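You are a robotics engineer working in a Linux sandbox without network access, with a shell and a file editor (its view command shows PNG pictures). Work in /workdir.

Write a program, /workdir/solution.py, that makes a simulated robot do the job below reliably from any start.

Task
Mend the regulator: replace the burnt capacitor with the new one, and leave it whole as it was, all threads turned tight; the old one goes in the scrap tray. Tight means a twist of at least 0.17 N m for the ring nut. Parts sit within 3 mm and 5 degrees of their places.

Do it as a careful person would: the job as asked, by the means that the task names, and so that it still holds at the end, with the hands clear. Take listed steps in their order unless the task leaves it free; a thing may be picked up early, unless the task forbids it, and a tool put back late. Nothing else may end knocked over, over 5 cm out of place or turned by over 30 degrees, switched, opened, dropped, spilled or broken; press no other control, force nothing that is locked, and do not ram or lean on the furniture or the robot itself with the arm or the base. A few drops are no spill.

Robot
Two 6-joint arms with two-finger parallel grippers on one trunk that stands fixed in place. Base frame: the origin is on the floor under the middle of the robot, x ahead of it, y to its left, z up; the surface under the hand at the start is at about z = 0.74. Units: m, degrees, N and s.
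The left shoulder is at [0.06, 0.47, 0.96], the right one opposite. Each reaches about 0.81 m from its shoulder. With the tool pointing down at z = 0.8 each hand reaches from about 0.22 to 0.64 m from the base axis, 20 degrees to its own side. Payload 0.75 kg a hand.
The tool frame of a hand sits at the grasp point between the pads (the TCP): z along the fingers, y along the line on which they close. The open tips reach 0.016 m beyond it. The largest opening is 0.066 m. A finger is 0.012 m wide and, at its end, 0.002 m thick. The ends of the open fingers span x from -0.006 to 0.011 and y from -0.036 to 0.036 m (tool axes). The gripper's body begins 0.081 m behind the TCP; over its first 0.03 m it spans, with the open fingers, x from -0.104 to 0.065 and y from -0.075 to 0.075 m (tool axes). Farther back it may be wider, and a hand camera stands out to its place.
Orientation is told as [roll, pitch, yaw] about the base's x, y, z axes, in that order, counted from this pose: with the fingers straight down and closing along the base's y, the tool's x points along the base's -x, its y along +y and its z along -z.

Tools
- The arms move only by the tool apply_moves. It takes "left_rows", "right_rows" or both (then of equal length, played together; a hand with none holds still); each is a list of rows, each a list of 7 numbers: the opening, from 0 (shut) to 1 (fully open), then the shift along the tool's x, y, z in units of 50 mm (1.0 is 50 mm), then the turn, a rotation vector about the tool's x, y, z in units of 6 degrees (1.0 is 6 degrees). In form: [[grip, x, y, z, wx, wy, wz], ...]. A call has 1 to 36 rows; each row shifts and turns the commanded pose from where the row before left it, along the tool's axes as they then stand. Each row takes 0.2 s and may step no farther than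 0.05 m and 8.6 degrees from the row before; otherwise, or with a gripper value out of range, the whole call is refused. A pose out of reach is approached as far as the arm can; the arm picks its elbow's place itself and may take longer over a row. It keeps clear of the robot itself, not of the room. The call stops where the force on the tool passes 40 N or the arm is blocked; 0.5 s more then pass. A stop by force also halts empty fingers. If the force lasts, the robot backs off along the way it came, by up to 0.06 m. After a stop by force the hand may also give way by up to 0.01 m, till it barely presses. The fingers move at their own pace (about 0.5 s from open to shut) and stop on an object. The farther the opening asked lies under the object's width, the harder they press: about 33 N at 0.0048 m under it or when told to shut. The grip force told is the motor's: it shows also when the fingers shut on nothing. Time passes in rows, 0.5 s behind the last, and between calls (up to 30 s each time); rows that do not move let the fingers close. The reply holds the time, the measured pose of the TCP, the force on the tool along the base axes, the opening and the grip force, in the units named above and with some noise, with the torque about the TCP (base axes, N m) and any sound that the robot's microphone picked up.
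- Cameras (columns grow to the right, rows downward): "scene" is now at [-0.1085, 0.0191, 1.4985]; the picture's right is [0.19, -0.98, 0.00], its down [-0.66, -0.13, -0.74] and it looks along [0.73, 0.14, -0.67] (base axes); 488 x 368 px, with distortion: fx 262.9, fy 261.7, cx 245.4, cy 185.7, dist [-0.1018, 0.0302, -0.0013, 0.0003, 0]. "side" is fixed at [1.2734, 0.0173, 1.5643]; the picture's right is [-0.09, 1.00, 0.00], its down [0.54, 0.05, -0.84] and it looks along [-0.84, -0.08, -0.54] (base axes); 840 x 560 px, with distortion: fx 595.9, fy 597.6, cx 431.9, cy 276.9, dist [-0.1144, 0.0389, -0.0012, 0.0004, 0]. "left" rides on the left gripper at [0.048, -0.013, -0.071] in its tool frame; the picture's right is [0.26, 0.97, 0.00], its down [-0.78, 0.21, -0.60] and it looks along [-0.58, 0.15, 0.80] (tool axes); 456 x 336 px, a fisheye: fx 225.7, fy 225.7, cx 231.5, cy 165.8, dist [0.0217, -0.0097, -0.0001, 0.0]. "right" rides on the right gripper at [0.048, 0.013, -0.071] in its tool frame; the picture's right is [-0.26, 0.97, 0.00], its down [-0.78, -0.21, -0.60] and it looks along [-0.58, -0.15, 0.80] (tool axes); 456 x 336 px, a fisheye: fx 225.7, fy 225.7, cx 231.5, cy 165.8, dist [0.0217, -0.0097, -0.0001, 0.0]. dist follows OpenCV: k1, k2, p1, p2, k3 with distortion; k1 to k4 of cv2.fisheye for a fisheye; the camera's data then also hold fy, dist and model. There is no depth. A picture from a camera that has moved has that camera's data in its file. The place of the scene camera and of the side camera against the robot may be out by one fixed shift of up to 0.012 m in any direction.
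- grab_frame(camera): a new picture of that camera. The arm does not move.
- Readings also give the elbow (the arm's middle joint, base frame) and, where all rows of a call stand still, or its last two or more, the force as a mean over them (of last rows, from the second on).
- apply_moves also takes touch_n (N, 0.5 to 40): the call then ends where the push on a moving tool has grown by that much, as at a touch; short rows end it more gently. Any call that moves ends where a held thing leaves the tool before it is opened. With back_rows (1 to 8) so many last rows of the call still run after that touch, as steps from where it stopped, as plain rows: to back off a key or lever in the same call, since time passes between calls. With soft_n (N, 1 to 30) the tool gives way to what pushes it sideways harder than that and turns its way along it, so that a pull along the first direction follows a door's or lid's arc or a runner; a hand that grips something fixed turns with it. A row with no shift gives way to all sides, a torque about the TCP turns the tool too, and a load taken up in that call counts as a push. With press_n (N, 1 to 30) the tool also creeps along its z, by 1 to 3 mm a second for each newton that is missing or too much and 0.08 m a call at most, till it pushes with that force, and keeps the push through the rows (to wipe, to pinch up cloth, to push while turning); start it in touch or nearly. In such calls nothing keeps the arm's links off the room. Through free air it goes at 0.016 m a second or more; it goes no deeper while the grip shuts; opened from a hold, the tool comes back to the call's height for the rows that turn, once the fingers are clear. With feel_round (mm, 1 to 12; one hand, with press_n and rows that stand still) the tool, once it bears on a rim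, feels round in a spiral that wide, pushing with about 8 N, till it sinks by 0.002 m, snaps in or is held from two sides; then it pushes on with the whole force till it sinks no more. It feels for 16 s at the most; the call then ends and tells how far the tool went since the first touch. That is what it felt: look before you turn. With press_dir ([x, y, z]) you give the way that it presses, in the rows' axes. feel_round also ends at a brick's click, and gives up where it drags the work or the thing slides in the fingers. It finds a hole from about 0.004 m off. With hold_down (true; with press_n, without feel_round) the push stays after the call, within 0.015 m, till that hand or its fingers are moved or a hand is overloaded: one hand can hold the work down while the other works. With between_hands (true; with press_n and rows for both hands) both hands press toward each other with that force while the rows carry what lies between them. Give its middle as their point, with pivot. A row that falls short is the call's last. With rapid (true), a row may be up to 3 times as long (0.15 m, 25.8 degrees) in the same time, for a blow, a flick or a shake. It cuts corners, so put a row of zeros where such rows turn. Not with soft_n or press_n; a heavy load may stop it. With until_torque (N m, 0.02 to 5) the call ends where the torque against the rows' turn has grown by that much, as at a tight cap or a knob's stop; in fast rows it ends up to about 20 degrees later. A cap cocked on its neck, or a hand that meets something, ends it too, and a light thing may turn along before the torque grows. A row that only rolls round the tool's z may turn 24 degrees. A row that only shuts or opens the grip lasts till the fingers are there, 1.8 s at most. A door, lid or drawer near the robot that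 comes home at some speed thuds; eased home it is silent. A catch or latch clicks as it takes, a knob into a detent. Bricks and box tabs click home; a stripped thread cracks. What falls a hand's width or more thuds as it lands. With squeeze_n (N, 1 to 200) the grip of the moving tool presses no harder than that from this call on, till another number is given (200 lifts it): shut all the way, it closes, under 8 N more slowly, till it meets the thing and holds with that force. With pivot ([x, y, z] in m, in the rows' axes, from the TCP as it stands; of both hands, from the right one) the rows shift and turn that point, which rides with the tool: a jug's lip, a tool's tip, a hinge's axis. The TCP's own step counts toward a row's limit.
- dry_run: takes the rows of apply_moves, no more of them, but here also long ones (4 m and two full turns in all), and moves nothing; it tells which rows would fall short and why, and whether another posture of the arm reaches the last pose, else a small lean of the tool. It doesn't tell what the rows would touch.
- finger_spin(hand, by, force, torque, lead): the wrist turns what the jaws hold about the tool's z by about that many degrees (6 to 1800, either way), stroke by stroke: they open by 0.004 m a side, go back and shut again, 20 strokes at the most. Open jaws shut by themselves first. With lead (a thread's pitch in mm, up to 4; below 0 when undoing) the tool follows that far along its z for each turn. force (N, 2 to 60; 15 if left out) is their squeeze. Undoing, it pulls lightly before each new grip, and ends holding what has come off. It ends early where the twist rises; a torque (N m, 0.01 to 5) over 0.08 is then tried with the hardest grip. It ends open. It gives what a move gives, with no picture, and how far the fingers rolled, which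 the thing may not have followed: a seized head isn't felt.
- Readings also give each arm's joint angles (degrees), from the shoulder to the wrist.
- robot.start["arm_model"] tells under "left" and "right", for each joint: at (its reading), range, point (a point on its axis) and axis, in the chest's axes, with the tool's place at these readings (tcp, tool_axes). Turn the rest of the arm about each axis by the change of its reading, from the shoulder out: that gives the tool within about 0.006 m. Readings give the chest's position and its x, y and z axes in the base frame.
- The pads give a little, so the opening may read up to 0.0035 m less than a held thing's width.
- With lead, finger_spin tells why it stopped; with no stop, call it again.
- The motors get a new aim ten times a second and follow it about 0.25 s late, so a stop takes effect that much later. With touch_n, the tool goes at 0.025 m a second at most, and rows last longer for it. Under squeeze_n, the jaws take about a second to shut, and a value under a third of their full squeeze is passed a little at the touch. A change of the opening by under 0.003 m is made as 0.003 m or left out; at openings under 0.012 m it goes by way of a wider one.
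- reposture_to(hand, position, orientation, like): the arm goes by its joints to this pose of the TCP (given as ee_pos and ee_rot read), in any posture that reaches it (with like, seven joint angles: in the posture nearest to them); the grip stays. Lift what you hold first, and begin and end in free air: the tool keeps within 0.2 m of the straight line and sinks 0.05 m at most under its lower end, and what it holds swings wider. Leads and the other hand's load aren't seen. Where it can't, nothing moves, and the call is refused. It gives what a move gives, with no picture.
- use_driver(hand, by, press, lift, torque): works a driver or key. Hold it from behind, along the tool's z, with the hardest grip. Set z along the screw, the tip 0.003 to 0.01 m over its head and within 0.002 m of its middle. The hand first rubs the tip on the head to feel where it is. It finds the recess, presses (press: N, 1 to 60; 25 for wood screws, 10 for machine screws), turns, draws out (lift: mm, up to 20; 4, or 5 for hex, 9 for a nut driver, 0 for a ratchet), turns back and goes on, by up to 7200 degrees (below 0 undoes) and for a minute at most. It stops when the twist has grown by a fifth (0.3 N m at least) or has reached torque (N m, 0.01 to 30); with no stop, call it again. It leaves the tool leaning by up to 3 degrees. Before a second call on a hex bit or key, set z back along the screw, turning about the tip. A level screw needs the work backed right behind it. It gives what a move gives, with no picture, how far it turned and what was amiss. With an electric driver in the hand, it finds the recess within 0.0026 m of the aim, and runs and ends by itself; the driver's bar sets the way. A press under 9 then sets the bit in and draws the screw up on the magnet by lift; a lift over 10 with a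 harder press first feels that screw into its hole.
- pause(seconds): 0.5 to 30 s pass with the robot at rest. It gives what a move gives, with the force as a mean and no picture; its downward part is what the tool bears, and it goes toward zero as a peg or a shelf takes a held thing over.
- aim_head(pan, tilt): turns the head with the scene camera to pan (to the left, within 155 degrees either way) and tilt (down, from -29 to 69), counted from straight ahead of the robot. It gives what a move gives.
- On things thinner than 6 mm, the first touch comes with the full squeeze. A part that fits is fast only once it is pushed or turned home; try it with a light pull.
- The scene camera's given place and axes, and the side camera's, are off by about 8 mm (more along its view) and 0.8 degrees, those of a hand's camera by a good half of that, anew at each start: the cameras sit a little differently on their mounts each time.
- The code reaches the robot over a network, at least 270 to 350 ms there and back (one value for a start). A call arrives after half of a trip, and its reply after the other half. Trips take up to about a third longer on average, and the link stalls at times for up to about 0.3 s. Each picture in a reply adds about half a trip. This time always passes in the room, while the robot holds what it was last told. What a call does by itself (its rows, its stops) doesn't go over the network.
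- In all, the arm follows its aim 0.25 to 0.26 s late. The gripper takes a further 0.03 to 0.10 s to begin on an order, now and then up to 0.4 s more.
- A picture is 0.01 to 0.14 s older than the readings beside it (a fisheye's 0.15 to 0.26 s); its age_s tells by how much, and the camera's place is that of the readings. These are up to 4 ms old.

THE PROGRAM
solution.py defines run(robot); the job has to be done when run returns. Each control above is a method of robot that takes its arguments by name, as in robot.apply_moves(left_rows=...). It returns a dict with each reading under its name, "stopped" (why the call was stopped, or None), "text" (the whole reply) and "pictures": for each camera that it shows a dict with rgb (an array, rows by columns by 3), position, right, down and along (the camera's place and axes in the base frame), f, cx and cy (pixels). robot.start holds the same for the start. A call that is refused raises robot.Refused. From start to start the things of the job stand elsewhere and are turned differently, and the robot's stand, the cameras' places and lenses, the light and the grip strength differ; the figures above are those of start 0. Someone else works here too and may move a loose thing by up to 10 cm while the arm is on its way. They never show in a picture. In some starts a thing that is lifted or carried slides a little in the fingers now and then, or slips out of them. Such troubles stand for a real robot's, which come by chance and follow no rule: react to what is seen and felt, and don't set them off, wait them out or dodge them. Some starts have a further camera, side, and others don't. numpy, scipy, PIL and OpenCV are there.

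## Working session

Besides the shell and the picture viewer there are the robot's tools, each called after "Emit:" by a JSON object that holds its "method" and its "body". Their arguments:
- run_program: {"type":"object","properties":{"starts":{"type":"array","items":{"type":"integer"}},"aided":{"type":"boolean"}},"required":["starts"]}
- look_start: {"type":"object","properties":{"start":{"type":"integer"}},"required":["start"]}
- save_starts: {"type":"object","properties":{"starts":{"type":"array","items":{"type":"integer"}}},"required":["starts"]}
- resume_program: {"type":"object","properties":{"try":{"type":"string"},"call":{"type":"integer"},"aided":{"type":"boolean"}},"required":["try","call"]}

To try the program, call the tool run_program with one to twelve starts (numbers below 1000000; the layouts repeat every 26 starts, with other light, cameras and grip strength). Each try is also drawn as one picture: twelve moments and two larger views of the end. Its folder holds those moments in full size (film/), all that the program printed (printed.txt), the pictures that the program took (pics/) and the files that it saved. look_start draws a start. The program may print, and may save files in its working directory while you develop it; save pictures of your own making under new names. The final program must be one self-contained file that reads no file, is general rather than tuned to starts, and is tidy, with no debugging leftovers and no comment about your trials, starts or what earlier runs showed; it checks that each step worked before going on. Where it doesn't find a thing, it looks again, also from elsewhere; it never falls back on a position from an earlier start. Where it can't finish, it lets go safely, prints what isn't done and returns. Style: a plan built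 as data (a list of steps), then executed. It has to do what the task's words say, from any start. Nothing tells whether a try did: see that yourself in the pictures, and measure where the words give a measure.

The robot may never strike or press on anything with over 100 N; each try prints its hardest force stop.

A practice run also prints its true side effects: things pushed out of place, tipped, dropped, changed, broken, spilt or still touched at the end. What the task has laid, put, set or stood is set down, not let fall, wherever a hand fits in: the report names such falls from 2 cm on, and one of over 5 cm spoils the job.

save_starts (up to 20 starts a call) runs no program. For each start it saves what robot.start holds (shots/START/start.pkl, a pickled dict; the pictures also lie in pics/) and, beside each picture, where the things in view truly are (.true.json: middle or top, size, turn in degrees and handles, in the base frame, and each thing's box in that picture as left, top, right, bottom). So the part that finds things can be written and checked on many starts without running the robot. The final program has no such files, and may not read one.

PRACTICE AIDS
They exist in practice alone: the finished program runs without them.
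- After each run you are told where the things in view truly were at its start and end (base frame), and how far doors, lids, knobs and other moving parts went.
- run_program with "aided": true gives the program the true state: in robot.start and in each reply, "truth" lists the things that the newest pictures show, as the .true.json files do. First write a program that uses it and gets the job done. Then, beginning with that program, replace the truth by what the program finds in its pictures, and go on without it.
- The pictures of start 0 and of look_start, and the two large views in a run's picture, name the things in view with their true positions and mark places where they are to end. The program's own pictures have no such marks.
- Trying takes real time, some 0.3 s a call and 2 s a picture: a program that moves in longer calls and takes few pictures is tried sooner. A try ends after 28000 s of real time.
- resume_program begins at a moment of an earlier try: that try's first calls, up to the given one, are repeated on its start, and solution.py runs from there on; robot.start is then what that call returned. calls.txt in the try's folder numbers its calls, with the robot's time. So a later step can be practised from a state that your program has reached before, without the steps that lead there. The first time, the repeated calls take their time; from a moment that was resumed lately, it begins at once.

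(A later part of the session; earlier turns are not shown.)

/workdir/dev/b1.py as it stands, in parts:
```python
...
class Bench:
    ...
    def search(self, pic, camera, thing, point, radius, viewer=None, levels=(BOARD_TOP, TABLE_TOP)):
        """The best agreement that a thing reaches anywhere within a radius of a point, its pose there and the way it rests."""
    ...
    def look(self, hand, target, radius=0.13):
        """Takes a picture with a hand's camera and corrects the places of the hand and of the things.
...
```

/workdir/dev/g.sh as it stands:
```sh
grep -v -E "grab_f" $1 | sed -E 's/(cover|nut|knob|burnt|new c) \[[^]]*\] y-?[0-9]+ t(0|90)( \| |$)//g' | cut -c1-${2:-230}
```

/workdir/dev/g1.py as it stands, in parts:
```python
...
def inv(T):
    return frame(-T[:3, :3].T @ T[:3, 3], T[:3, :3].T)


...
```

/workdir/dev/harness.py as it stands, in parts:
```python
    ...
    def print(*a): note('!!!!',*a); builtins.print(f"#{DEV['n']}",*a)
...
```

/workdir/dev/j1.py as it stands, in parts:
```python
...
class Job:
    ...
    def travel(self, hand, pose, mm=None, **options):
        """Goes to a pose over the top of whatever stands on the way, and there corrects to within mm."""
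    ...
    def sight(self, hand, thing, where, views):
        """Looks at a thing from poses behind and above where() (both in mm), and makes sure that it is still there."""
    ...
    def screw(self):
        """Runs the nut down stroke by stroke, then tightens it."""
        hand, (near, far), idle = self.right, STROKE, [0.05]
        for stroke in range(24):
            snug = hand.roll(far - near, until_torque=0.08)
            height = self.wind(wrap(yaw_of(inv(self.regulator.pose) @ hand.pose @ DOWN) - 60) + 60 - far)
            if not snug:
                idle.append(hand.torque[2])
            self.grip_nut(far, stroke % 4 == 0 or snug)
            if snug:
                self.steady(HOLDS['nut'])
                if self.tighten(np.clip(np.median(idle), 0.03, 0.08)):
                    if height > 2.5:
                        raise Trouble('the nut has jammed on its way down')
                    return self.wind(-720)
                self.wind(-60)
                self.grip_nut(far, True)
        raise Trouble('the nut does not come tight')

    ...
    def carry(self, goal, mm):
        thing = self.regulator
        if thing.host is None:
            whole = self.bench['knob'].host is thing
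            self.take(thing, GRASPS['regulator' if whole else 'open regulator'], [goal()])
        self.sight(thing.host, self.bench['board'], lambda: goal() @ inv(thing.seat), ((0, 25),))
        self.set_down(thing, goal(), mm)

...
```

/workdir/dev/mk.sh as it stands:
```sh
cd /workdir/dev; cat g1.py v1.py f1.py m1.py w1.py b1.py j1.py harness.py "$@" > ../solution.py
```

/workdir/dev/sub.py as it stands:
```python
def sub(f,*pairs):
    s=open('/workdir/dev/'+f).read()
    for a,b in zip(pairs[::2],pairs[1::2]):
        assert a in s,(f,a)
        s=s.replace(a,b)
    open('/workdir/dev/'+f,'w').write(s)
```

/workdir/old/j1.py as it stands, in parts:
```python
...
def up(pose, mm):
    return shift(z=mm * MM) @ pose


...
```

```bash
cd /workdir; for s in 1 2; do sh dev/g.sh runs/029_start$s/dbg.txt 200 | awk '/===== refit \(.nut/,/===== refit \(.knob/' | tail -32; done
```

```text
#428 apply_ t=801.6 R8 [315.7 -61.7 800.9][   0.1   -0.3 -103.1] F[-1.8 -5.4  3.8] T[-17  20   3] w23.5 g33 until_torque=0.08  
#429 apply_ t=802.6 R1 [315.8 -61.8 800.9][  -0.    -0.3 -103.2] F[-2.9 -4.  -4. ] T[  2 -36   9] w23.5 g33   
#430 apply_ t=803.6 R1 [316.4 -60.7 801.2][   0.1    0.  -103.5] F[ 2.6  3.9 -2. ] T[-21  16   0] w37.5 g0   
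#431 apply_ t=806.0 R8 [316.  -61.2 801.7][-0.1  0.  37.5] F[ 2.9  3.8 -0.8] T[-14  20  -2] w37.5 g0   
#432 apply_ t=807.6 R4 [316.  -60.3 801.7][ 0.2 -0.1 38.5] F[ 2.3  5.8 -0.8] T[-24   7   6] w37.5 g0   
#433 apply_ t=809.2 R4 [312.5 -61.2 798.5][-0.1 -0.1 38.6] F[ 5.1  7.7 -3.3] T[16 -7 -2] w37.5 g0   
#434 apply_ t=810.9 R4 [313.2 -60.4 800.3][-0.1 -0.1 38.5] F[-2.6 -5.1 -3.3] T[22 -9 -5] w37.5 g0   
#435 apply_ t=812.1 R1 [313.4 -60.6 800.7][-0.  -0.  38.5] F[-5.  -7.   0.1] T[  2 -34   7] w23.2 g33   
#436 apply_ t=814.8 R8 [313.1 -59.9 800.7][ -0.   -0.1 -41.8] F[3.  4.  0.3] T[-23  13 -12] w23.2 g33 until_torque=0.08 STOP stopped in row 6 (right hand): the torque grew by the amount asked; the com
#437 apply_ t=815.9 R1 [313.1 -60.  800.7][  0.1  -0.1 -41.5] F[-1.7 -2.9 -0.2] T[ 19 -12 -14] w23.2 g33   
#438 apply_ t=817.1 R1 [312.1 -59.4 800.6][  0.    0.  -41.1] F[ 0.1 -2.  -0.5] T[-6  3 -5] w37.2 g0   
#439 apply_ t=818.7 R4 [312.1 -59.6 800.8][-0.1 -0.  39. ] F[1.6 2.7 0.6] T[-25   5   6] w37.2 g0   
     T: cover seat[0 0 0] y0 t0 | new c seat[ 0 -1 -1] y0 t0 | nut seat[ 0 -1  0] y119 t0 | regul [314 -30 740] y-89 t0
     look right regulator True {'board': 0.61, 'tray': 0.71, 'regul': 0.68, 'knob': 0.63} eps [ 0.2  0.6  0.  -0.1  0.   0.1] rel [ 0.1 -0.5 -0.1 -0.   0.  -2.5] err [-0.7 -1.2 -0.1]
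#441 apply_ t=821.1 R4 [313.8 -59.1 801.2][ 0.2  0.1 41. ] F[ -7.9 -10.3   1.4] T[ 14 -27   6] w37.2 g0   
#442 apply_ t=822.7 R4 [314.  -60.3 798.6][ 0.  -0.1 41.1] F[4.6 5.2 1.8] T[-17  24  -8] w37.2 g0   
#443 apply_ t=824.4 R4 [315.4 -60.2 800.5][-0.3 -0.1 41.1] F[-2.9 -5.6 -2.7] T[ 25  -3 -10] w37.2 g0   
#444 apply_ t=825.6 R1 [315.3 -60.3 800.8][-0.2 -0.  41.3] F[-3.2 -5.1  1.2] T[  8 -22   1] w23.5 g33   
#445 apply_ t=828.7 L11 [312.2  28.3 793.2][ 1.1 48.3 92.2] F[-0.9  2.7 19.4] T[-19  -2 -13] w0.0 g26   
#446 apply_ t=829.8 R1 [314.1 -60.3 800.9][-0.2  0.2 36.5] F[-4.2 -5.3  0.4] T[18  5 15] w23.5 g33   
#447 apply_ t=830.9 R1 [314.  -60.2 800.9][-0.3  0.1 30.9] F[-3.2 -4.6 -0.1] T[ 5 -8 23] w23.5 g33   
#448 apply_ t=831.9 R1 [313.8 -60.2 800.9][-0.3  0.2 25.2] F[-3.8 -4.1 -0.3] T[  2 -14  27] w23.5 g33   
#449 apply_ t=832.9 R1 [313.7 -60.1 800.9][-0.3  0.1 19.3] F[-4.2 -5.5 -0.4] T[ 14 -21  33] w23.5 g33   
#450 apply_ t=833.9 R1 [313.6 -59.9 801. ][-0.4  0.1 13.1] F[ 0.   0.8 -0.2] T[-11  24  25] w23.5 g33   
#451 apply_ t=835.0 R1 [313.5 -59.8 801. ][-0.4  0.  12.6] F[-1.9 -1.9 -0.8] T[ 6  4 20] w23.5 g33   
#452 apply_ t=836.0 R1 [315.4 -59.9 801.1][-0.1 -0.1 11.2] F[-0.2 -0.3 -2.2] T[-12  11  -2] w37.5 g0   
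#453 apply_ t=838.4 R8 [316.4 -59.5 847. ][-0.1 -0.2 10.9] F[ 1.7  0.1 -7.6] T[26 -4 -6] w37.5 g0   
     T: cover seat[0 0 0] y0 t0 | new c seat[ 0  0 -1] y0 t0 | nut seat[0 0 0] y92 t0 | regul [313 -29 740] y-91 t0
     look right regulator True {'board': 0.54, 'regul': 0.6, 'knob': 0.69} eps [ 0.2  0.4  0.3 -0.1  0.1 -0. ] rel [ 0.1  1.8  0.2 -0.1  0.1  1.5] err [-0.6 -2.1  0.3]
     inspect nut 0.52 [-0.   0.1 -1.2 -0.  -0.   2.1]
== checkpoint 454 refitnut
===== refit ('knob',)
#428 apply_ t=846.4 R4 [330.6 -45.3 800.7][ 0.2  0.  37.5] F[ 7.7 12.1 -4.9] T[-25  18  -1] w36.6 g0   
#429 apply_ t=847.6 R1 [330.6 -45.3 800.8][ 0.3  0.  37.5] F[ 7.5 12.  -1.8] T[-44  -3   3] w23.5 g33   
#430 apply_ t=850.4 R8 [329.9 -44.5 800.6][  -0.2    0.3 -103.4] F[ 7.6 11.9 -0.9] T[-30 -14  10] w23.5 g33 until_torque=0.08  
#431 apply_ t=851.5 R1 [329.9 -44.5 800.7][  -0.2    0.3 -103.4] F[ 0.9  1.9 -1. ] T[-10 -27   8] w23.5 g34   
#432 apply_ t=852.8 R1 [329.9 -44.3 801.7][  -0.3    0.2 -103.7] F[-3.2 -4.5 -4.7] T[ 28 -13   1] w37.4 g0   
#433 apply_ t=855.2 R8 [330.6 -43.  802.5][ 0.5 -0.5 36.4] F[ 1.4  2.8 -5. ] T[  8 -13   8] w37.4 g0   
#434 apply_ t=856.8 R4 [331.6 -44.9 800.9][-0.2 -0.3 37.8] F[-4.4 -6.1  2.5] T[ 28 -14  -8] w37.4 g0   
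#435 apply_ t=858.0 R1 [331.4 -44.8 800.8][-0.1 -0.3 37.8] F[-4.4 -6.8  2.6] T[ 31 -13  -2] w23.5 g33   
#436 apply_ t=860.5 R8 [331.8 -46.2 800.5][ -0.3  -0.1 -23.3] F[-1.3 -1.9  0.3] T[ -1  -9 -12] w23.5 g33 until_torque=0.08 STOP stopped in row 5 (right hand): the torque grew by the amount asked; the 
#437 apply_ t=861.5 R1 [332.  -46.2 800.6][ -0.2  -0.2 -23. ] F[2.3 2.8 0.1] T[-11  10 -13] w23.5 g34   
#438 apply_ t=862.7 R1 [332.  -46.2 800.5][ -0.3  -0.2 -22.7] F[ 1.4  3.  -0.5] T[-21  13   2] w37.4 g0   
#439 apply_ t=864.3 R4 [331.6 -47.  800.9][-0.4  0.3 38.2] F[-2.1 -3.4 -0.4] T[ 25 -16   2] w37.4 g0   
     T: cover seat[0 0 0] y0 t0 | new c seat[ 0  0 -1] y0 t0 | nut seat[0 0 0] y139 t0 | regul [336 -12 740] y-92 t0
     look right regulator True {'board': 0.58, 'tray': 0.84, 'regul': 0.64, 'knob': 0.46} eps [-0.1 -0.1  0.1 -0.1  0.1 -0.1] rel [ 0.4  0.6  0.2 -0.1 -0.  -0.1] err [-4.2 -4.  -0.6]
#441 apply_ t=866.7 R4 [331.3 -46.6 799.3][-0.2  0.2 37.7] F[1.8 2.  0.1] T[-5  4  3] w37.4 g0   
#442 apply_ t=868.0 R1 [331.3 -46.2 799.2][-0.1  0.1 37.8] F[5.9 8.2 2.5] T[-31  27  -4] w23.5 g33   
#443 apply_ t=871.1 L11 [333.8  43.3 793.8][ 1.1 48.3 88.8] F[-1.1  1.6 17.3] T[-47  24  -3] w0.0 g26   
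#444 apply_ t=872.1 R1 [331.3 -46.2 799.1][-0.2 -0.1 32.8] F[5.  5.9 2.2] T[-23   6  22] w23.5 g33   
#445 apply_ t=873.1 R1 [331.3 -46.2 799.1][-0.1 -0.1 27.3] F[4.  5.6 2.9] T[-25   3  27] w23.5 g33   
#446 apply_ t=874.2 R1 [331.1 -46.1 799.1][-0.1 -0.1 21.2] F[4.9 6.3 2.3] T[-28  12  28] w23.5 g33   
#447 apply_ t=875.4 R1 [331.4 -46.  799. ][-0.1 -0.1 15.1] F[4.6 6.6 1.9] T[-28   6  27] w23.5 g33   
#448 apply_ t=876.5 R1 [331.4 -45.9 799. ][-0.  -0.2  9.4] F[5.9 8.1 2. ] T[-29  23  25] w23.5 g33   
#449 apply_ t=877.6 R1 [331.5 -45.9 799. ][ 0.  -0.2  3.7] F[6.1 7.8 1.9] T[-31   6  33] w23.5 g34   
#450 apply_ t=878.7 R1 [331.3 -45.9 798.9][ 0.2 -0.  -1.8] F[2.4 3.2 0.9] T[  2 -24  38] w23.5 g33   
#451 apply_ t=879.7 R1 [331.1 -45.8 799. ][ 0.1 -0.1 -2.5] F[ 1.6  1.8 -0.6] T[ 4 13 23] w23.5 g33   
#452 apply_ t=881.0 R1 [331.  -45.8 799. ][ 0.2 -0.2 -4.1] F[0.8 1.2 0.1] T[-9 12  2] w37.4 g0   
#453 apply_ t=883.4 R8 [332.  -45.1 845.3][ 0.2 -0.2 -4.3] F[ 0.6  0.6 -6.8] T[ 31 -12  -5] w37.4 g0   
     T: cover seat[0 0 0] y-1 t0 | new c seat[ 0 -1 -1] y0 t0 | nut seat[ 0 -1  0] y103 t0 | regul [337 -12 740] y-92 t0
     look right regulator True {'board': 0.79, 'tray': 0.77, 'regul': 0.61, 'knob': 0.7} eps [-0.5  0.2  0.4  0.  -0.1 -0. ] rel [-0.1 -0.6  0.3  0.2  0.1  0.3] err [-5.  -3.8 -0.9]
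     inspect nut 0.61 [ 0.1  0.1 -0.6  0.  -0.   0.2]
== checkpoint 454 refitnut
===== refit ('knob',)
```

View /workdir/runs/029_start1/film.png

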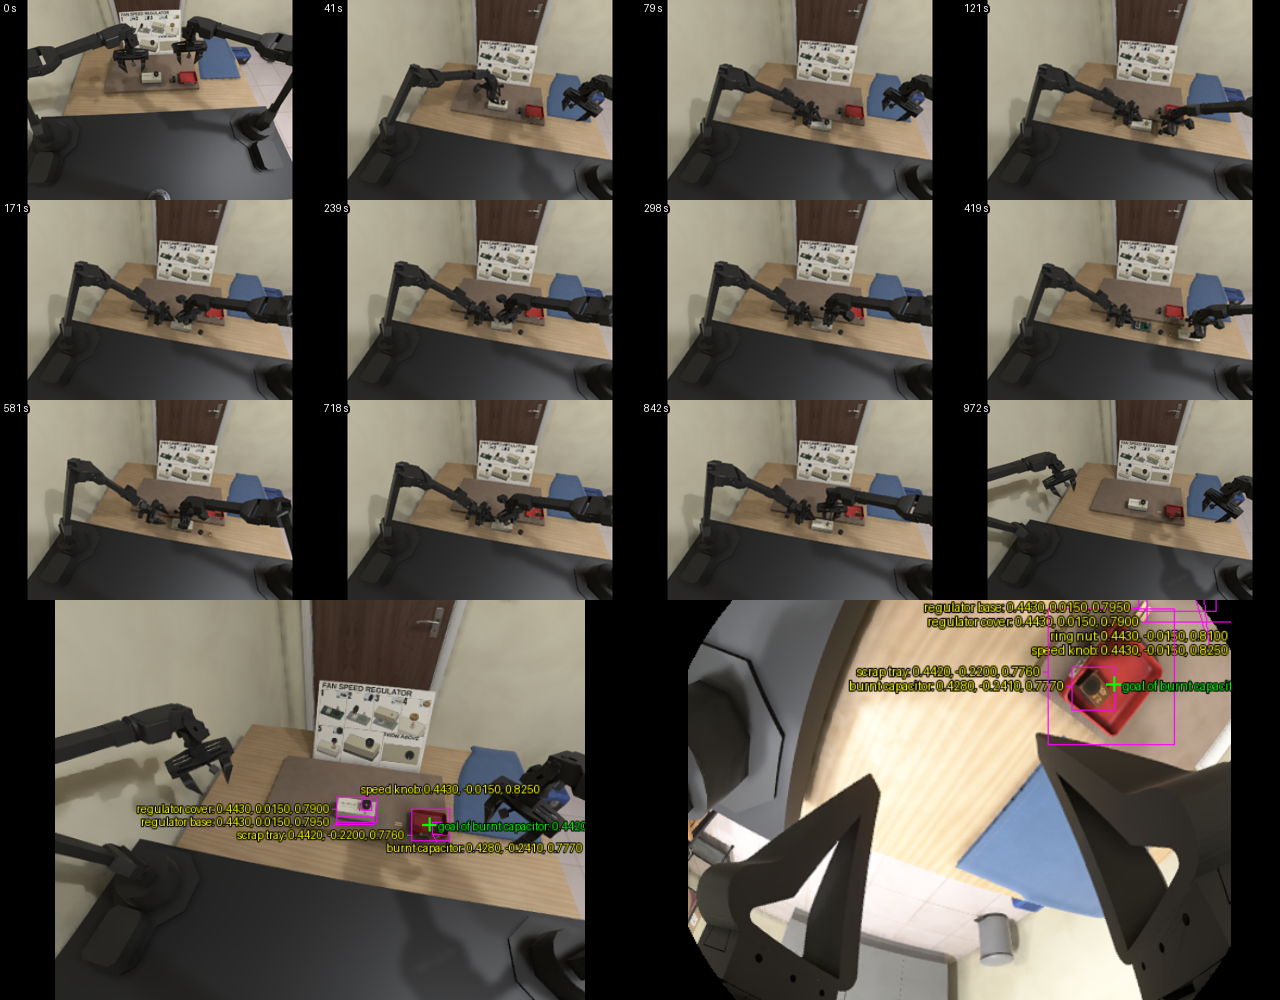

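```bash
cd /workdir/dev; cat > e8.py <<'E'
from sub import sub
sub('j1.py',"""        self.sight(thing.host, self.bench['board'], lambda: goal() @ inv(thing.seat), ((0, 25),))
""","""        self.travel(thing.host, up(goal() @ inv(thing.seat), 25))
        self.bench.look(thing.host, self.bench['board'], 0)
""","np.clip(np.median(idle), 0.03, 0.08)","np.clip(np.median(idle), 0.05, 0.08)")
E
python e8.py; sh mk.sh
```

```text
(no output)
```

Emit:
{"method": "run_program", "body": {"starts": [0,3,4,6,7,8,10,11], "aided": true}}

```text
start 0: the program ran to its end; ended at 1019 s after 521 calls; force stops 0; side effects: none; picture: runs/030_start0/film.png
truly, at the start (base frame, m): regulator cover middle [0.442, 0.215, 0.79], turned -90.0 degrees; new capacitor middle [0.427, 0.075, 0.781], turned -90.0 degrees; ring nut middle [0.442, 0.185, 0.81], turned -90.0 degrees; speed knob middle [0.442, 0.185, 0.825], turned -90.0 degrees; scrap tray top [0.442, -0.02, 0.768], turned -90.0 degrees; scrap tray middle [0.442, -0.02, 0.776], turned -90.0 degrees; regulator base middle [0.442, 0.215, 0.795], turned -90.0 degrees; brown job board middle [0.527, 0.215, 0.755], turned -90.0 degrees
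truly, at the end (base frame, m): regulator cover middle [0.444, 0.218, 0.79], turned -89.0 degrees; new capacitor middle [0.444, 0.24, 0.785], turned -89.0 degrees; ring nut middle [0.445, 0.188, 0.81], turned 11.0 degrees; speed knob middle [0.445, 0.188, 0.825], turned -90.0 degrees; burnt capacitor middle [0.436, -0.038, 0.777], turned 138.0 degrees; scrap tray top [0.442, -0.02, 0.768], turned -90.0 degrees; regulator base middle [0.444, 0.218, 0.795], turned -89.0 degrees; brown job board middle [0.527, 0.215, 0.755], turned -90.0 degrees; scrap tray middle [0.442, -0.02, 0.776], turned -90.0 degrees
#281 refit cover: the cover has been moved
#521 The regulator is mended.

start 3: the program ran to its end; ended at 1062 s after 533 calls; force stops 0; side effects: none; picture: runs/030_start3/film.png
truly, at the start (base frame, m): regulator cover middle [0.492, 0.115, 0.79], turned -90.0 degrees; new capacitor middle [0.477, -0.025, 0.781], turned -90.0 degrees; speed knob middle [0.492, 0.085, 0.825], turned -90.0 degrees; scrap tray top [0.492, -0.12, 0.768], turned -90.0 degrees; scrap tray middle [0.492, -0.12, 0.776], turned -90.0 degrees; regulator base middle [0.492, 0.115, 0.795], turned -90.0 degrees; brown job board middle [0.577, 0.115, 0.755], turned -90.0 degrees
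truly, at the end (base frame, m): regulator cover middle [0.491, 0.11, 0.79], turned -91.0 degrees; new capacitor middle [0.491, 0.132, 0.785], turned -91.0 degrees; speed knob middle [0.491, 0.08, 0.825], turned -91.0 degrees; burnt capacitor middle [0.486, -0.117, 0.777], turned -128.0 degrees; scrap tray top [0.492, -0.12, 0.768], turned -90.0 degrees; scrap tray middle [0.492, -0.12, 0.776], turned -90.0 degrees; regulator base middle [0.491, 0.11, 0.795], turned -91.0 degrees
#533 The regulator is mended.

start 4: the program ran to its end; ended at 964 s after 506 calls; force stops 0; side effects: none; picture: runs/030_start4/film.png
truly, at the start (base frame, m): regulator cover middle [0.442, 0.115, 0.79], turned -90.0 degrees; new capacitor middle [0.427, -0.025, 0.781], turned -90.0 degrees; speed knob middle [0.442, 0.085, 0.825], turned -90.0 degrees; scrap tray top [0.442, -0.12, 0.768], turned -90.0 degrees; scrap tray middle [0.442, -0.12, 0.776], turned -90.0 degrees; regulator base middle [0.442, 0.115, 0.795], turned -90.0 degrees; brown job board middle [0.527, 0.115, 0.755], turned -90.0 degrees
truly, at the end (base frame, m): regulator cover middle [0.443, 0.115, 0.79], turned -90.0 degrees; new capacitor middle [0.442, 0.137, 0.785], turned -90.0 degrees; speed knob middle [0.442, 0.085, 0.825], turned -91.0 degrees; burnt capacitor middle [0.432, -0.142, 0.777], turned -42.0 degrees; scrap tray top [0.442, -0.12, 0.768], turned -90.0 degrees; scrap tray middle [0.442, -0.12, 0.776], turned -90.0 degrees; regulator base middle [0.443, 0.115, 0.795], turned -90.0 degrees; brown job board middle [0.527, 0.115, 0.755], turned -90.0 degrees
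#453 refit knob: the knob has been moved
#506 The regulator is mended.

start 6: the program ran to its end; ended at 909 s after 479 calls; force stops 0; side effects: none; picture: runs/030_start6/film.png
truly, at the start (base frame, m): regulator cover middle [0.542, 0.215, 0.79], turned -90.0 degrees; new capacitor middle [0.527, 0.075, 0.781], turned -90.0 degrees; ring nut middle [0.542, 0.185, 0.81], turned -90.0 degrees; speed knob middle [0.542, 0.185, 0.825], turned -90.0 degrees; scrap tray top [0.542, -0.02, 0.768], turned -90.0 degrees; scrap tray middle [0.542, -0.02, 0.776], turned -90.0 degrees; regulator base middle [0.542, 0.215, 0.795], turned -90.0 degrees; brown job board middle [0.627, 0.215, 0.755], turned -90.0 degrees
truly, at the end (base frame, m): regulator cover middle [0.545, 0.222, 0.79], turned -90.0 degrees; new capacitor middle [0.544, 0.244, 0.785], turned -90.0 degrees; speed knob middle [0.544, 0.192, 0.825], turned -92.0 degrees; burnt capacitor middle [0.529, -0.042, 0.777], turned -53.0 degrees; scrap tray top [0.542, -0.02, 0.768], turned -90.0 degrees; regulator base middle [0.545, 0.222, 0.795], turned -90.0 degrees; scrap tray middle [0.542, -0.02, 0.776], turned -90.0 degrees; brown job board middle [0.627, 0.215, 0.755], turned -90.0 degrees
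#479 The regulator is mended.

start 7: the program ran to its end; ended at 989 s after 517 calls; force stops 0; side effects: none; picture: runs/030_start7/film.png
truly, at the start (base frame, m): regulator cover middle [0.442, 0.165, 0.79], turned -90.0 degrees; new capacitor middle [0.427, 0.025, 0.781], turned -90.0 degrees; speed knob middle [0.442, 0.135, 0.825], turned -90.0 degrees; scrap tray top [0.442, -0.07, 0.768], turned -90.0 degrees; scrap tray middle [0.442, -0.07, 0.776], turned -90.0 degrees; regulator base middle [0.442, 0.165, 0.795], turned -90.0 degrees; brown job board middle [0.527, 0.165, 0.755], turned -90.0 degrees
truly, at the end (base frame, m): regulator cover middle [0.44, 0.16, 0.79], turned -90.0 degrees; new capacitor middle [0.439, 0.182, 0.785], turned -90.0 degrees; speed knob middle [0.44, 0.13, 0.825], turned -91.0 degrees; burnt capacitor middle [0.435, -0.067, 0.777], turned -122.0 degrees; scrap tray top [0.442, -0.07, 0.768], turned -90.0 degrees; regulator base middle [0.44, 0.16, 0.795], turned -90.0 degrees; scrap tray middle [0.442, -0.07, 0.776], turned -90.0 degrees; brown job board middle [0.527, 0.165, 0.755], turned -90.0 degrees
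#517 The regulator is mended.

start 8: the program ran to its end; ended at 1016 s after 532 calls; force stops 0; side effects: none; picture: runs/030_start8/film.png
truly, at the start (base frame, m): regulator cover middle [0.542, 0.165, 0.79], turned -90.0 degrees; new capacitor middle [0.527, 0.025, 0.781], turned -90.0 degrees; speed knob middle [0.542, 0.135, 0.825], turned -90.0 degrees; scrap tray top [0.542, -0.07, 0.768], turned -90.0 degrees; scrap tray middle [0.542, -0.07, 0.776], turned -90.0 degrees; regulator base middle [0.542, 0.165, 0.795], turned -90.0 degrees; brown job board middle [0.627, 0.165, 0.755], turned -90.0 degrees
truly, at the end (base frame, m): regulator cover middle [0.543, 0.162, 0.79], turned -90.0 degrees; new capacitor middle [0.542, 0.184, 0.785], turned -90.0 degrees; speed knob middle [0.542, 0.132, 0.825], turned -92.0 degrees; burnt capacitor middle [0.535, -0.087, 0.777], turned 151.0 degrees; scrap tray top [0.542, -0.07, 0.768], turned -90.0 degrees; regulator base middle [0.542, 0.162, 0.795], turned -90.0 degrees; scrap tray middle [0.542, -0.07, 0.776], turned -90.0 degrees
#532 The regulator is mended.

start 10: the program ran to its end; ended at 943 s after 500 calls; force stops 0; side effects: none; picture: runs/030_start10/film.png
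truly, at the start (base frame, m): regulator cover middle [0.442, 0.065, 0.79], turned -90.0 degrees; new capacitor middle [0.427, -0.075, 0.781], turned -90.0 degrees; speed knob middle [0.442, 0.035, 0.825], turned -90.0 degrees; scrap tray top [0.442, -0.17, 0.768], turned -90.0 degrees; scrap tray middle [0.442, -0.17, 0.776], turned -90.0 degrees; regulator base middle [0.442, 0.065, 0.795], turned -90.0 degrees; brown job board middle [0.527, 0.065, 0.755], turned -90.0 degrees
truly, at the end (base frame, m): regulator cover middle [0.443, 0.065, 0.79], turned -91.0 degrees; new capacitor middle [0.443, 0.087, 0.785], turned -91.0 degrees; speed knob middle [0.443, 0.035, 0.825], turned -92.0 degrees; burnt capacitor middle [0.43, -0.194, 0.777], turned -30.0 degrees; scrap tray top [0.442, -0.17, 0.768], turned -90.0 degrees; scrap tray middle [0.442, -0.17, 0.776], turned -90.0 degrees; regulator base middle [0.443, 0.065, 0.795], turned -91.0 degrees
#500 The regulator is mended.

start 11: the program ran to its end; ended at 966 s after 500 calls; force stops 0; side effects: none; picture: runs/030_start11/film.png
truly, at the start (base frame, m): regulator cover middle [0.442, 0.115, 0.79], turned -90.0 degrees; new capacitor middle [0.427, -0.025, 0.781], turned -90.0 degrees; ring nut middle [0.442, 0.085, 0.81], turned -90.0 degrees; speed knob middle [0.442, 0.085, 0.825], turned -90.0 degrees; scrap tray top [0.442, -0.12, 0.768], turned -90.0 degrees; scrap tray middle [0.442, -0.12, 0.776], turned -90.0 degrees; regulator base middle [0.442, 0.115, 0.795], turned -90.0 degrees; brown job board middle [0.527, 0.115, 0.755], turned -90.0 degrees
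truly, at the end (base frame, m): regulator cover middle [0.444, 0.119, 0.79], turned -90.0 degrees; new capacitor middle [0.444, 0.141, 0.785], turned -90.0 degrees; ring nut middle [0.444, 0.089, 0.81], turned -144.0 degrees; speed knob middle [0.444, 0.089, 0.825], turned -90.0 degrees; burnt capacitor middle [0.432, -0.143, 0.777], turned -38.0 degrees; scrap tray top [0.442, -0.12, 0.768], turned -90.0 degrees; scrap tray middle [0.442, -0.12, 0.776], turned -90.0 degrees; regulator base middle [0.444, 0.119, 0.795], turned -90.0 degrees; brown job board middle [0.527, 0.115, 0.755], turned -90.0 degrees
#500 The regulator is mended.
```

```bash
cd /workdir; cat > dev/rep.py <<'E'
import sys,re,numpy as np
for d in sys.argv[1:]:
    L=open(d+'/dbg.txt').read().split('\n'); print('=========',d)
    step=''; tq=[]; 
    for i,l in enumerate(L):
        if l.startswith('====='): step=l[6:]
        if l.startswith('!!!!') and 'mended' not in l: print('  ',l)
        if 'STOP' in l and 'torque grew' not in l: print('  ',step,l[:220])
        m=re.match(r"\s+look (\w+) ([\w ]+?) (True|False) (\{.*?\})",l)
        if m:
            sc=eval(m[4]).get(m[2][:5],0)
            if sc<.42 and m[2]!='board': print('   low',step,m[1],m[2],sc, L[i-1][:0])
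        m=re.match(r"\s+grip ([\w ]+?) ([\d.]+) moved \[(.*?)\]",l)
        if m and (float(m[2])<.33 or abs(np.array(m[3].split(),float)).max()>2.5): print('   ',step,l.strip())
        if 'inspect' in l: print('   ',l.strip(), '|', re.findall(r'(?:knob) seat\[[^]]*\] y-?\d+',' '.join(x for x in L[i-4:i] if 'T:' in x)) if 'knob' in l else '')
        if "'nut'" in step and 'refit' in step:
            m=re.search(r' R1 .*T\[(.*?)\] w(\S+) g(\d+)',l)
            if ' L1' in l or ' L9' in l or ' L8' in l: tq=[]
            if m and int(m[3])>10: tq.append(int(m[1].split()[2]))
            if 'inspect nut' in l: print('    twists',tq[-12:], 'grip',re.findall(r'w2\d\.\d g(\d+)','\n'.join(L[i-20:i]))[-1:])
E
python dev/rep.py runs/030_* runs/029_start[12]
```

```text
========= runs/030_start0
   low remove ('cover',) right regulator 0 
    inspect new capacitor 0.47 [ 0.  -0.4  3.6  0.  -0.   0.1] | 
   !!!! refit cover: the cover has been moved
   low refit ('cover',) left regulator 0.32 
    inspect cover 0.68 [ 0.   0.   0.1  0.1 -0.1 -0. ] | 
    inspect nut 0.56 [-0.2  0.3 -1.4 -0.  -0.   1.2] | 
    twists [19, 38, 32, 27, 13] grip ['33']
    inspect knob 0.75 [ 0.1 -0.2 -0.5 -0.  -0.1  0.2] | ['knob seat[0 0 0] y-1']
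========= runs/030_start10
   low remove ('cover',) right regulator 0 
   low refit ('new capacitor',) right new capacitor 0.4 
    inspect new capacitor 0.64 [-0.1 -0.5  3.2  0.   0.  -0.1] | 
    inspect cover 0.79 [ 0.  -0.  -0.  -0.1 -0.1  0. ] | 
    inspect nut 0.65 [ 0.2  0.1 -1.1 -0.  -0.   0.1] | 
    twists [24, 30, 33, 26, 34] grip ['33']
    inspect knob 0.74 [-0.   0.   0.4 -0.  -0.   0.4] | ['knob seat[ 0 -1  0] y-2']
========= runs/030_start11
   low remove ('cover',) right regulator 0 
    inspect new capacitor 0.42 [-0.  -0.6  9.   0.1  0.   0.5] | 
   low refit ('cover',) left regulator 0.39 
    inspect cover 0.8 [ 0.  -0.  -0.  -0.1 -0.1 -0. ] | 
    inspect nut 0.66 [-0.  -0.  -1.1 -0.  -0.  -0.1] | 
    twists [30, 33, 34, 15] grip ['33']
    inspect knob 0.89 [ 0.1 -0.1 -0.6 -0.1 -0.1  0.5] | ['knob seat[0 0 0] y-1']
========= runs/030_start3
   low remove ('cover',) right regulator 0 
   low refit ('new capacitor',) right new capacitor 0.4 
    inspect new capacitor 0.61 [-0.1 -0.9  2.9  0.1  0.  -0.6] | 
    inspect cover 0.72 [ 0.  -0.   0.  -0.  -0.1  0. ] | 
   low refit ('nut',) right regulator 0.39 
    inspect nut 0.58 [ 0.1  0.2 -1.  -0.   0.   1.2] | 
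    twists [14, 15, 12, 21, 17, 35, 33, 31, 19] grip ['32']
    inspect knob 0.79 [ 0.1 -0.  -0.4 -0.  -0.1  0.5] | ['knob seat[0 0 0] y-1']
========= runs/030_start4
   low remove ('cover',) right regulator 0 
    inspect new capacitor 0.56 [ 0.  -0.9  2.9  0.1  0.  -0.1] | 
    inspect cover 0.75 [ 0.  -0.   0.  -0.1 -0.1 -0. ] | 
    inspect nut 0.62 [ 0.1  0.1 -0.8 -0.  -0.   0.7] | 
    twists [19, 27, 27, 35, 38, 29] grip ['33']
   !!!! refit knob: the knob has been moved
    inspect knob 0.79 [-0.1 -0.   0.5 -0.  -0.1  0.6] | ['knob seat[0 0 0] y0']
========= runs/030_start6
   low remove ('cover',) right regulator 0 
   low refit ('new capacitor',) left regulator 0.41 
    inspect new capacitor 0.56 [ 0.2 -0.5  3.   0.1 -0.1  2.4] | 
    inspect cover 0.73 [ 0.   0.   0.  -0.  -0.1 -0. ] | 
   low refit ('nut',) right regulator 0 
    inspect nut 0.2 [-0.4  0.5  0.4 -0.  -0.   0.1] | 
    twists [26, 33, 29, 29, 20] grip ['33']
    inspect knob 0.77 [ 0.1 -0.   0.2 -0.  -0.1 -0.4] | ['knob seat[ 0 -1  0] y-2']
========= runs/030_start7
   low remove ('cover',) right regulator 0 
   low refit ('new capacitor',) right new capacitor 0.41 
    inspect new capacitor 0.53 [ 0.2 -0.9  3.4  0.1  0.  -0.2] | 
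    inspect cover 0.75 [ 0.  -0.  -0.  -0.1 -0.2 -0. ] | 
   low refit ('nut',) right regulator 0 
    inspect nut 0.19 [ 0.3 -0.8 -1.6  0.   0.   0. ] | 
    twists [20, 29, 26, 26, 26, 22, 25, 27, 33, 22, 17] grip ['33']
    inspect knob 0.74 [ 0.  -0.1  0.1 -0.  -0.1 -0.1] | ['knob seat[0 0 0] y-2']
========= runs/030_start8
   low remove ('cover',) right regulator 0 
   low refit ('new capacitor',) left new capacitor 0.35 
   low refit ('new capacitor',) left new capacitor 0.41 
    inspect new capacitor 0.53 [-0.3 -0.5  2.   0.1 -0.1  0.8] | 
    inspect cover 0.75 [ 0.  -0.  -0.1 -0.  -0.1 -0. ] | 
   low refit ('nut',) right regulator 0.38 
    inspect nut 0.6 [-0.6 -0.6 -3.1  0.  -0.1  4.9] | 
    twists [28, 32, 29, 30, 18] grip ['33']
    inspect knob 0.85 [-0.1 -0.1  0.6 -0.  -0.1  0. ] | ['knob seat[ 0 -1  0] y-2']
========= runs/029_start1
   low remove ('cover',) right regulator 0 
   low remove ('burnt capacitor',) right regulator 0 
   low refit ('new capacitor',) right new capacitor 0.41 
    inspect new capacitor 0.64 [ 0.1 -0.8  2.   0.1  0.  -0.3] | 
   low refit ('cover',) left regulator 0.37 
    inspect cover 0.78 [-0. -0.  0. -0.  0. -0.] | 
    inspect nut 0.52 [-0.   0.1 -1.2 -0.  -0.   2.1] | 
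    twists [15, 23, 27, 33, 25, 20] grip ['33']
   !!!! refit knob: the knob has been moved
    inspect knob 0.73 [ 0.1 -0.1 -0.5 -0.  -0.1  2.1] | ['knob seat[0 0 0] y1']
========= runs/029_start2
   low remove ('cover',) right regulator 0 
    inspect new capacitor 0.48 [-0.1 -0.6  4.1  0.1 -0.  -0. ] | 
    inspect cover 0.75 [-0.  -0.   0.1 -0.  -0.1  0. ] | 
    inspect nut 0.61 [ 0.1  0.1 -0.6  0.  -0.   0.2] | 
    twists [22, 27, 28, 27, 25, 33, 38, 23] grip ['33']
    inspect knob 0.79 [ 0.1  0.1 -0.1 -0.  -0.1  0.5] | ['knob seat[0 0 0] y-1']
```

```bash
cd /workdir; for s in 7 6; do sh dev/g.sh runs/030_start$s/dbg.txt 200 | awk '/===== refit \(.nut/,/===== refit \(.knob/' | grep -E "until_t|T:|look|inspect| R1 .*g3[0-9]|L[0-9]" | tail -42; done
```

```text
     look right regulator True {'board': 0.35, 'tray': 0.79, 'regul': 0.66, 'knob': 0.66} eps [-0.1  0.3 -0.2  0.1  0.  -0.1] rel [-0.  -1.4 -0.1 -0.  -0.1 -0.7] err [ 0.  -4.5 -0.2]
#393 apply_ t=755.3 R1 [315.6 -57.9 803.1][ 0.1 -0.1 39.9] F[2.2 3.5 4. ] T[-21  17  -2] w23.2 g33   
#394 apply_ t=758.6 R8 [315.4 -58.  802.6][  -0.1   -0.2 -101.4] F[ 0.  -1.2  2.9] T[15 -9  3] w23.2 g34 until_torque=0.08  
#395 apply_ t=759.7 R1 [315.4 -58.  802.7][  -0.1   -0.2 -101.4] F[-2.  -3.2 -1.5] T[ 17 -15   4] w23.2 g34   
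#400 apply_ t=767.9 R1 [315.7 -57.5 804.2][ 0.1  0.1 39.9] F[ 4.7  8.2 -0.9] T[-35  29   0] w23.5 g33   
#401 apply_ t=771.1 R8 [316.2 -57.6 804.3][   0.1   -0.1 -101.7] F[4.6 6.5 0.5] T[-38  16   0] w23.5 g33 until_torque=0.08  
#402 apply_ t=772.2 R1 [316.3 -57.5 804.3][   0.1    0.  -101.8] F[-0.1  0.4 -2.2] T[  5 -18   2] w23.5 g33   
#407 apply_ t=780.2 R1 [315.3 -58.1 802.8][-0.1  0.  39.8] F[2.7 3.2 6.1] T[-29  22   0] w23.5 g33   
#408 apply_ t=783.4 R8 [315.6 -56.5 802.2][   0.1    0.5 -101.1] F[3.2 5.9 2.9] T[-18   3   0] w23.5 g33 until_torque=0.08  
#409 apply_ t=784.5 R1 [314.3 -56.9 802.1][   0.     0.2 -101.9] F[-5.2 -8.5 -4.1] T[ 41 -30  -2] w23.5 g33   
#413 apply_ t=791.0 R1 [314.7 -57.2 802.2][ 0.2  0.  39.9] F[ -7.3 -10.7   1.7] T[ 39 -19  -1] w23.8 g33   
#414 apply_ t=793.9 R8 [315.5 -58.6 801.6][  -0.2   -0.3 -101.2] F[-2.  -1.9  2.1] T[-42  -3   9] w23.8 g33 until_torque=0.08  
#415 apply_ t=794.9 R1 [315.6 -58.5 801.6][  -0.2   -0.3 -101.3] F[-0.4 -0.4 -1.8] T[ 19 -25  -3] w23.8 g33   
     T: cover seat[1 0 0] y0 t0 | new c seat[ 0 -1 -1] y0 t0 | nut seat[0 0 1] y124 t0 | regul [316 -23 740] y-90 t0
     look right regulator True {'board': 0.38, 'tray': 0.81, 'regul': 0.68, 'knob': 0.66} eps [-0.1  0.1  0.   0.1 -0.  -0. ] rel [ 0.8 -0.4  0.2  0.1 -0.  -0.2] err [-0.6 -4.9 -0. ]
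#422 apply_ t=805.7 R1 [316.3 -56.9 800.7][-0.2  0.  40. ] F[ 5.4  8.7 -1.4] T[-37  24  -3] w23.5 g33   
#423 apply_ t=810.0 R8 [315.7 -57.3 801.2][   0.2   -0.4 -101.5] F[ 0.8  3.  -1.5] T[-22   9   3] w23.5 g33 until_torque=0.08  
#424 apply_ t=811.0 R1 [315.8 -57.3 801.3][   0.2   -0.4 -101.6] F[-0.2 -0.4  1.3] T[-29 -11   8] w23.5 g33   
#429 apply_ t=819.2 R1 [315.7 -57.  800.8][ 0.1 -0.  40.3] F[2.6 4.6 2.1] T[-49  -6   3] w23.5 g33   
#430 apply_ t=822.5 R8 [315.4 -57.2 800.5][  -0.     0.1 -101. ] F[1.9 4.  0.3] T[-2 -7 -1] w23.5 g33 until_torque=0.08  
#431 apply_ t=823.5 R1 [315.4 -57.2 800.5][   0.1    0.1 -101.2] F[ 0.2 -0.4  2.2] T[-30  14   1] w23.5 g33   
#437 apply_ t=833.4 R1 [316.7 -56.3 800. ][ 0.   0.1 39.7] F[ -5.6 -10.3   3.6] T[  2 -35   1] w23.2 g33   
#438 apply_ t=835.3 R8 [317.2 -57.3 799.9][ -0.2  -0.  -26.1] F[-1.4 -3.2 -0.4] T[-23  -3 -13] w23.5 g33 until_torque=0.08 STOP stopped in row 5 (right hand): the torque grew by the amount asked; the 
#439 apply_ t=836.3 R1 [317.5 -57.3 799.9][ -0.2  -0.  -25.3] F[5.  7.9 2.6] T[-52  27  -9] w23.5 g32   
     T: cover seat[0 0 0] y0 t0 | new c seat[ 0 -1  0] y0 t0 | nut seat[0 0 0] y139 t0 | regul [316 -23 740] y-90 t0
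     look right regulator True {'board': 0.41, 'tray': 0.82, 'regul': 0.67, 'knob': 0.64} eps [-0.1 -0.  -0.2  0.1  0.1 -0. ] rel [ 0.9 -0.3 -0.2 -0.1  0.  -0.1] err [-0.4 -4.1  0.1]
#445 apply_ t=844.5 R1 [316.7 -57.  801.2][ 0.1 -0.3 40.1] F[ 5.   7.2 -0.2] T[-3  5 -4] w23.5 g33   
#446 apply_ t=847.6 L11 [314.3  32.2 793.4][ 0.9 48.3 91.2] F[-1.7  2.3 18.7] T[-14  -5  24] w0.0 g26   
#447 apply_ t=848.7 R1 [315.7 -57.  801.1][-0.1 -0.3 35.5] F[ 7.2 10.9 -0.1] T[-7 23 20] w23.5 g33   
#448 apply_ t=849.7 R1 [314.4 -56.8 801.1][-0.1 -0.1 29.8] F[ 1.4  2.5 -1.5] T[ 26 -28  29] w23.5 g33   
#449 apply_ t=850.8 R1 [314.1 -56.7 801. ][-0.1 -0.2 24.1] F[3.7 6.7 0.8] T[24  2 26] w23.5 g33   
#450 apply_ t=851.8 R1 [312.2 -56.3 801.3][-0.  -0.1 18.2] F[-0.9 -1.  -1.6] T[ 26 -27  26] w23.5 g34   
#451 apply_ t=852.9 R1 [311.3 -56.  801.2][ 0.  -0.  12.6] F[-2.6 -4.3  0.7] T[44 -5 26] w23.5 g33   
#452 apply_ t=853.9 R1 [310.6 -55.7 801.1][0.1 0.1 6.6] F[-2.8 -3.5  0. ] T[ 25 -14  22] w23.5 g33   
#453 apply_ t=854.9 R1 [310.1 -55.5 801.5][-0.1  0.1  0.4] F[-4.1 -3.8 -0.1] T[ 29 -17  25] w23.2 g33   
#454 apply_ t=856.0 R1 [309.7 -55.2 801.6][-0.   0.1 -5.6] F[-0.3  1.2  0. ] T[-20   3  27] w23.5 g33   
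#455 apply_ t=857.1 R1 [309.6 -55.4 801.6][ -0.2   0.1 -11.3] F[-0.5  1.6  0.2] T[-17  11  33] w23.5 g33   
#456 apply_ t=858.2 R1 [310.1 -56.  801.1][ -0.1   0.  -17.7] F[-3.4 -3.2 -0.7] T[ 28 -15  22] w23.5 g33   
#457 apply_ t=859.2 R1 [310.  -56.  801.2][ -0.1   0.  -18.2] F[-1.5 -1.5 -0.5] T[ 7 -6 17] w23.2 g33   
     T: cover seat[0 0 0] y0 t0 | new c seat[ 0 -1 -1] y0 t0 | nut seat[0 0 0] y104 t0 | regul [310 -21 740] y-97 t0
     look right regulator False {'board': 0.81, 'tray': 0.66, 'knob': 0.75} eps [-0.4 -0.   0.8  0.  -0.2 -0. ] rel [ 0.  -0.3  1.1  0.3 -0.  -0.1] err [ 5.5 -6.   7.2]
     inspect nut 0.19 [ 0.3 -0.8 -1.6  0.   0.   0. ]
#361 apply_ t=686.2 R1 [306.1 -61.4 804.8][ 0.   0.  30.1] F[4.4 8.7 2.4] T[-34   4   3] w23.4 g33   
#362 apply_ t=689.1 R8 [303.8 -59.9 804.2][   0.     0.1 -110.6] F[0.7 0.6 0.5] T[ -3 -21   6] w23.4 g33 until_torque=0.08  
#363 apply_ t=690.1 R1 [303.8 -59.9 804.2][   0.2   -0.  -111.3] F[-0.4  2.  -0.2] T[35  7 -1] w23.4 g33   
#367 apply_ t=696.5 R1 [306.3 -60.3 804.4][ 0.2 -0.2 30.3] F[-2.8 -4.6  1.2] T[ 5  4 -3] w23.4 g34   
#368 apply_ t=699.7 R8 [306.2 -62.9 804.3][  -0.    -0.4 -111.5] F[-1.3 -3.2 -0.4] T[-12  17  -4] w23.4 g34 until_torque=0.08  
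#369 apply_ t=700.7 R1 [306.7 -62.9 803.9][   0.2   -0.3 -111.7] F[1.7 2.2 1.6] T[-15  26  -4] w23.4 g33   
     T: cover seat[1 0 0] y0 t0 | new c seat[1 0 0] y0 t0 | nut seat[0 0 4] y-28 t0 | regul [312 -28 740] y-99 t0
     look right regulator True {'board': 0.62, 'tray': 0.75, 'regul': 0.64, 'knob': 0.6} eps [-0.1  0.3 -0.1  0.  -0.   0. ] rel [ 1.5 -1.5 -0.3  0.1  0.1 -0.8] err [ 0.1 -3.4 -0.5]
#374 apply_ t=708.0 R1 [307.3 -60.6 802.9][ 0.   0.3 31. ] F[-4.8 -8.8  3. ] T[ -4 -19   3] w23.4 g33   
#375 apply_ t=710.8 R8 [307.3 -60.5 802.3][  -0.1   -0.4 -110.5] F[ -7.2 -11.5   1.8] T[23 -4  9] w23.4 g34 until_torque=0.08  
#376 apply_ t=711.9 R1 [307.3 -60.5 802.3][  -0.1   -0.3 -111. ] F[3.2 3.2 1.4] T[-13  26   8] w23.4 g32   
#380 apply_ t=718.7 R1 [307.2 -60.8 802.2][-0.2 -0.1 30.9] F[ 6.5 11.5 -1.8] T[-21  11  -2] w23.4 g33   
#381 apply_ t=721.9 R8 [305.7 -60.4 802.2][   0.    -0.2 -110.4] F[ 1.8  3.3 -2.9] T[ 29 -30   7] w23.4 g33 until_torque=0.08  
#382 apply_ t=722.9 R1 [305.6 -60.5 802.2][   0.    -0.1 -110.5] F[ 2.4  6.  -0.4] T[-6 -2 -1] w23.4 g33   
#387 apply_ t=731.1 R1 [308.3 -60.1 802. ][ 0.1 -0.3 30.8] F[1.4 3.5 5.7] T[-31  23  -1] w23.4 g33   
#388 apply_ t=734.9 R8 [307.7 -62.9 801.1][  -0.3   -0.4 -110.9] F[-1.7 -2.1  8.5] T[-26  14   5] w23.4 g33 until_torque=0.08  
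#395 apply_ t=745.9 R1 [308.1 -60.9 801.8][-0.4 -0.2 30.5] F[3.2 5.1 0. ] T[ 8 -1  1] w23.8 g32   
#396 apply_ t=749.6 R8 [307.  -60.1 801.1][   0.2   -0.  -110.9] F[ 0.8  1.6 -0.3] T[37  3 -3] w23.8 g33 until_torque=0.08  
#397 apply_ t=750.6 R1 [306.9 -60.2 801.1][   0.3   -0.  -111.1] F[-1.6 -3.5 -0.6] T[28 -9  6] w23.8 g33   
     T: cover seat[0 0 0] y0 t0 | new c seat[0 0 0] y0 t0 | nut seat[-1  0  1] y129 t0 | regul [311 -29 740] y-100 t0
     look right regulator True {'board': 0.79, 'tray': 0.75, 'regul': 0.63, 'knob': 0.61} eps [-0.3  0.3  0.2 -0.1  0.2  0.1] rel [-0.1  0.4  0.3 -0.2 -0.2  0.8] err [ 0.8 -2.5 -0.2]
#404 apply_ t=761.5 R1 [308.2 -59.9 802.4][ 0.2 -0.  29.9] F[ 1.4  4.5 -2.7] T[ 33 -22  -4] w23.8 g33   
#405 apply_ t=765.1 R8 [307.2 -62.6 801.9][  -0.1   -0.4 -111.7] F[ 6.2 10.4  0.1] T[-38  17   4] w23.8 g33 until_torque=0.08  
#406 apply_ t=766.2 R1 [307.3 -62.6 802. ][  -0.1   -0.4 -111.7] F[-5.1 -7.9 -5.2] T[ 19 -18  -5] w23.8 g33   
#410 apply_ t=772.8 R1 [307.4 -60.7 801.1][ 0.2 -0.  30.3] F[4.1 6.7 7.7] T[-38  20   1] w23.4 g33   
#411 apply_ t=775.8 R8 [307.  -59.7 800.7][   0.1    0.2 -111.2] F[1.5 0.7 2.9] T[-27  -6   5] w23.4 g33 until_torque=0.08  
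#412 apply_ t=776.8 R1 [306.7 -59.8 800.8][   0.1    0.1 -111.5] F[-5.1 -7.8 -4.1] T[ 38 -26  -3] w23.4 g33   
#416 apply_ t=783.4 R1 [307.3 -60.3 800.2][-0.1  0.2 30.1] F[0.  0.4 4.4] T[-35  24 -10] w23.4 g33   
#417 apply_ t=787.3 R8 [306.8 -60.3 799.8][ -0.1  -0.4 -99.5] F[1.3 3.8 1.6] T[-23   4 -17] w23.4 g34 until_torque=0.08 STOP stopped in row 8 (right hand): the torque grew by the amount asked; the com
#418 apply_ t=788.4 R1 [306.9 -60.7 800.1][ -0.1  -0.6 -98.7] F[-6.3 -8.6 -2.7] T[ 26 -22 -11] w23.4 g33   
     T: cover seat[0 0 0] y0 t0 | new c seat[1 0 0] y0 t0 | nut seat[0 1 0] y77 t0 | regul [311 -28 740] y-99 t0
     look right regulator True {'board': 0.76, 'tray': 0.76, 'regul': 0.62, 'knob': 0.61} eps [-0.1  0.6  0.  -0.   0.1  0. ] rel [-0.1 -0.1 -0.2  0.1  0.1 -0.5] err [ 0.9 -3.3 -0.7]
#423 apply_ t=795.6 R1 [307.5 -59.3 800.6][-0.  -0.2 30.9] F[ 8.6 14.2 -0.6] T[-55   7   2] w23.4 g33   
#424 apply_ t=798.5 L10 [320.3  25.9 793.6][ 0.7 48.5 80.8] F[-1.8  0.3 19.7] T[  3 -16  -1] w0.0 g26   
#425 apply_ t=799.5 R1 [304.7 -59.2 800.6][-0.1 -0.1 26.7] F[-0.8 -0.9 -1. ] T[ 43 -15  26] w23.4 g34   
#426 apply_ t=800.5 R1 [302.9 -58.5 800.5][-0.  0. 21.] F[4.  8.9 0.5] T[-29  -1  33] w23.4 g34   
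#427 apply_ t=801.8 R1 [301.6 -57.9 800.4][ 0.1  0.3 15.2] F[2.5 4.9 0.1] T[ 3 13 29] w23.4 g33   
#428 apply_ t=802.8 R1 [301.3 -57.8 800.5][-0.1  0.   9.5] F[1.9 4.9 0.2] T[36  1 29] w23.4 g33   
#429 apply_ t=803.8 R1 [301.1 -57.7 800.5][-0.1  0.   8.8] F[-2.6 -0.5  0.8] T[-18  -8  20] w23.4 g33   
     T: cover seat[0 0 0] y0 t0 | new c seat[0 0 0] y0 t0 | nut seat[ 0 -1  0] y60 t0 | regul [307 -26 740] y-104 t0
     look right regulator False {'board': 0.65, 'tray': 0.48, 'knob': 0.7} eps [-0.3  0.2  0.3  0.  -0.1  0.1] rel [ 0.4 -0.2  0.3  0.2  0.1 -0. ] err [ 4.8 -5.2  4.3]
     inspect nut 0.2 [-0.4  0.5  0.4 -0.  -0.   0.1]
```

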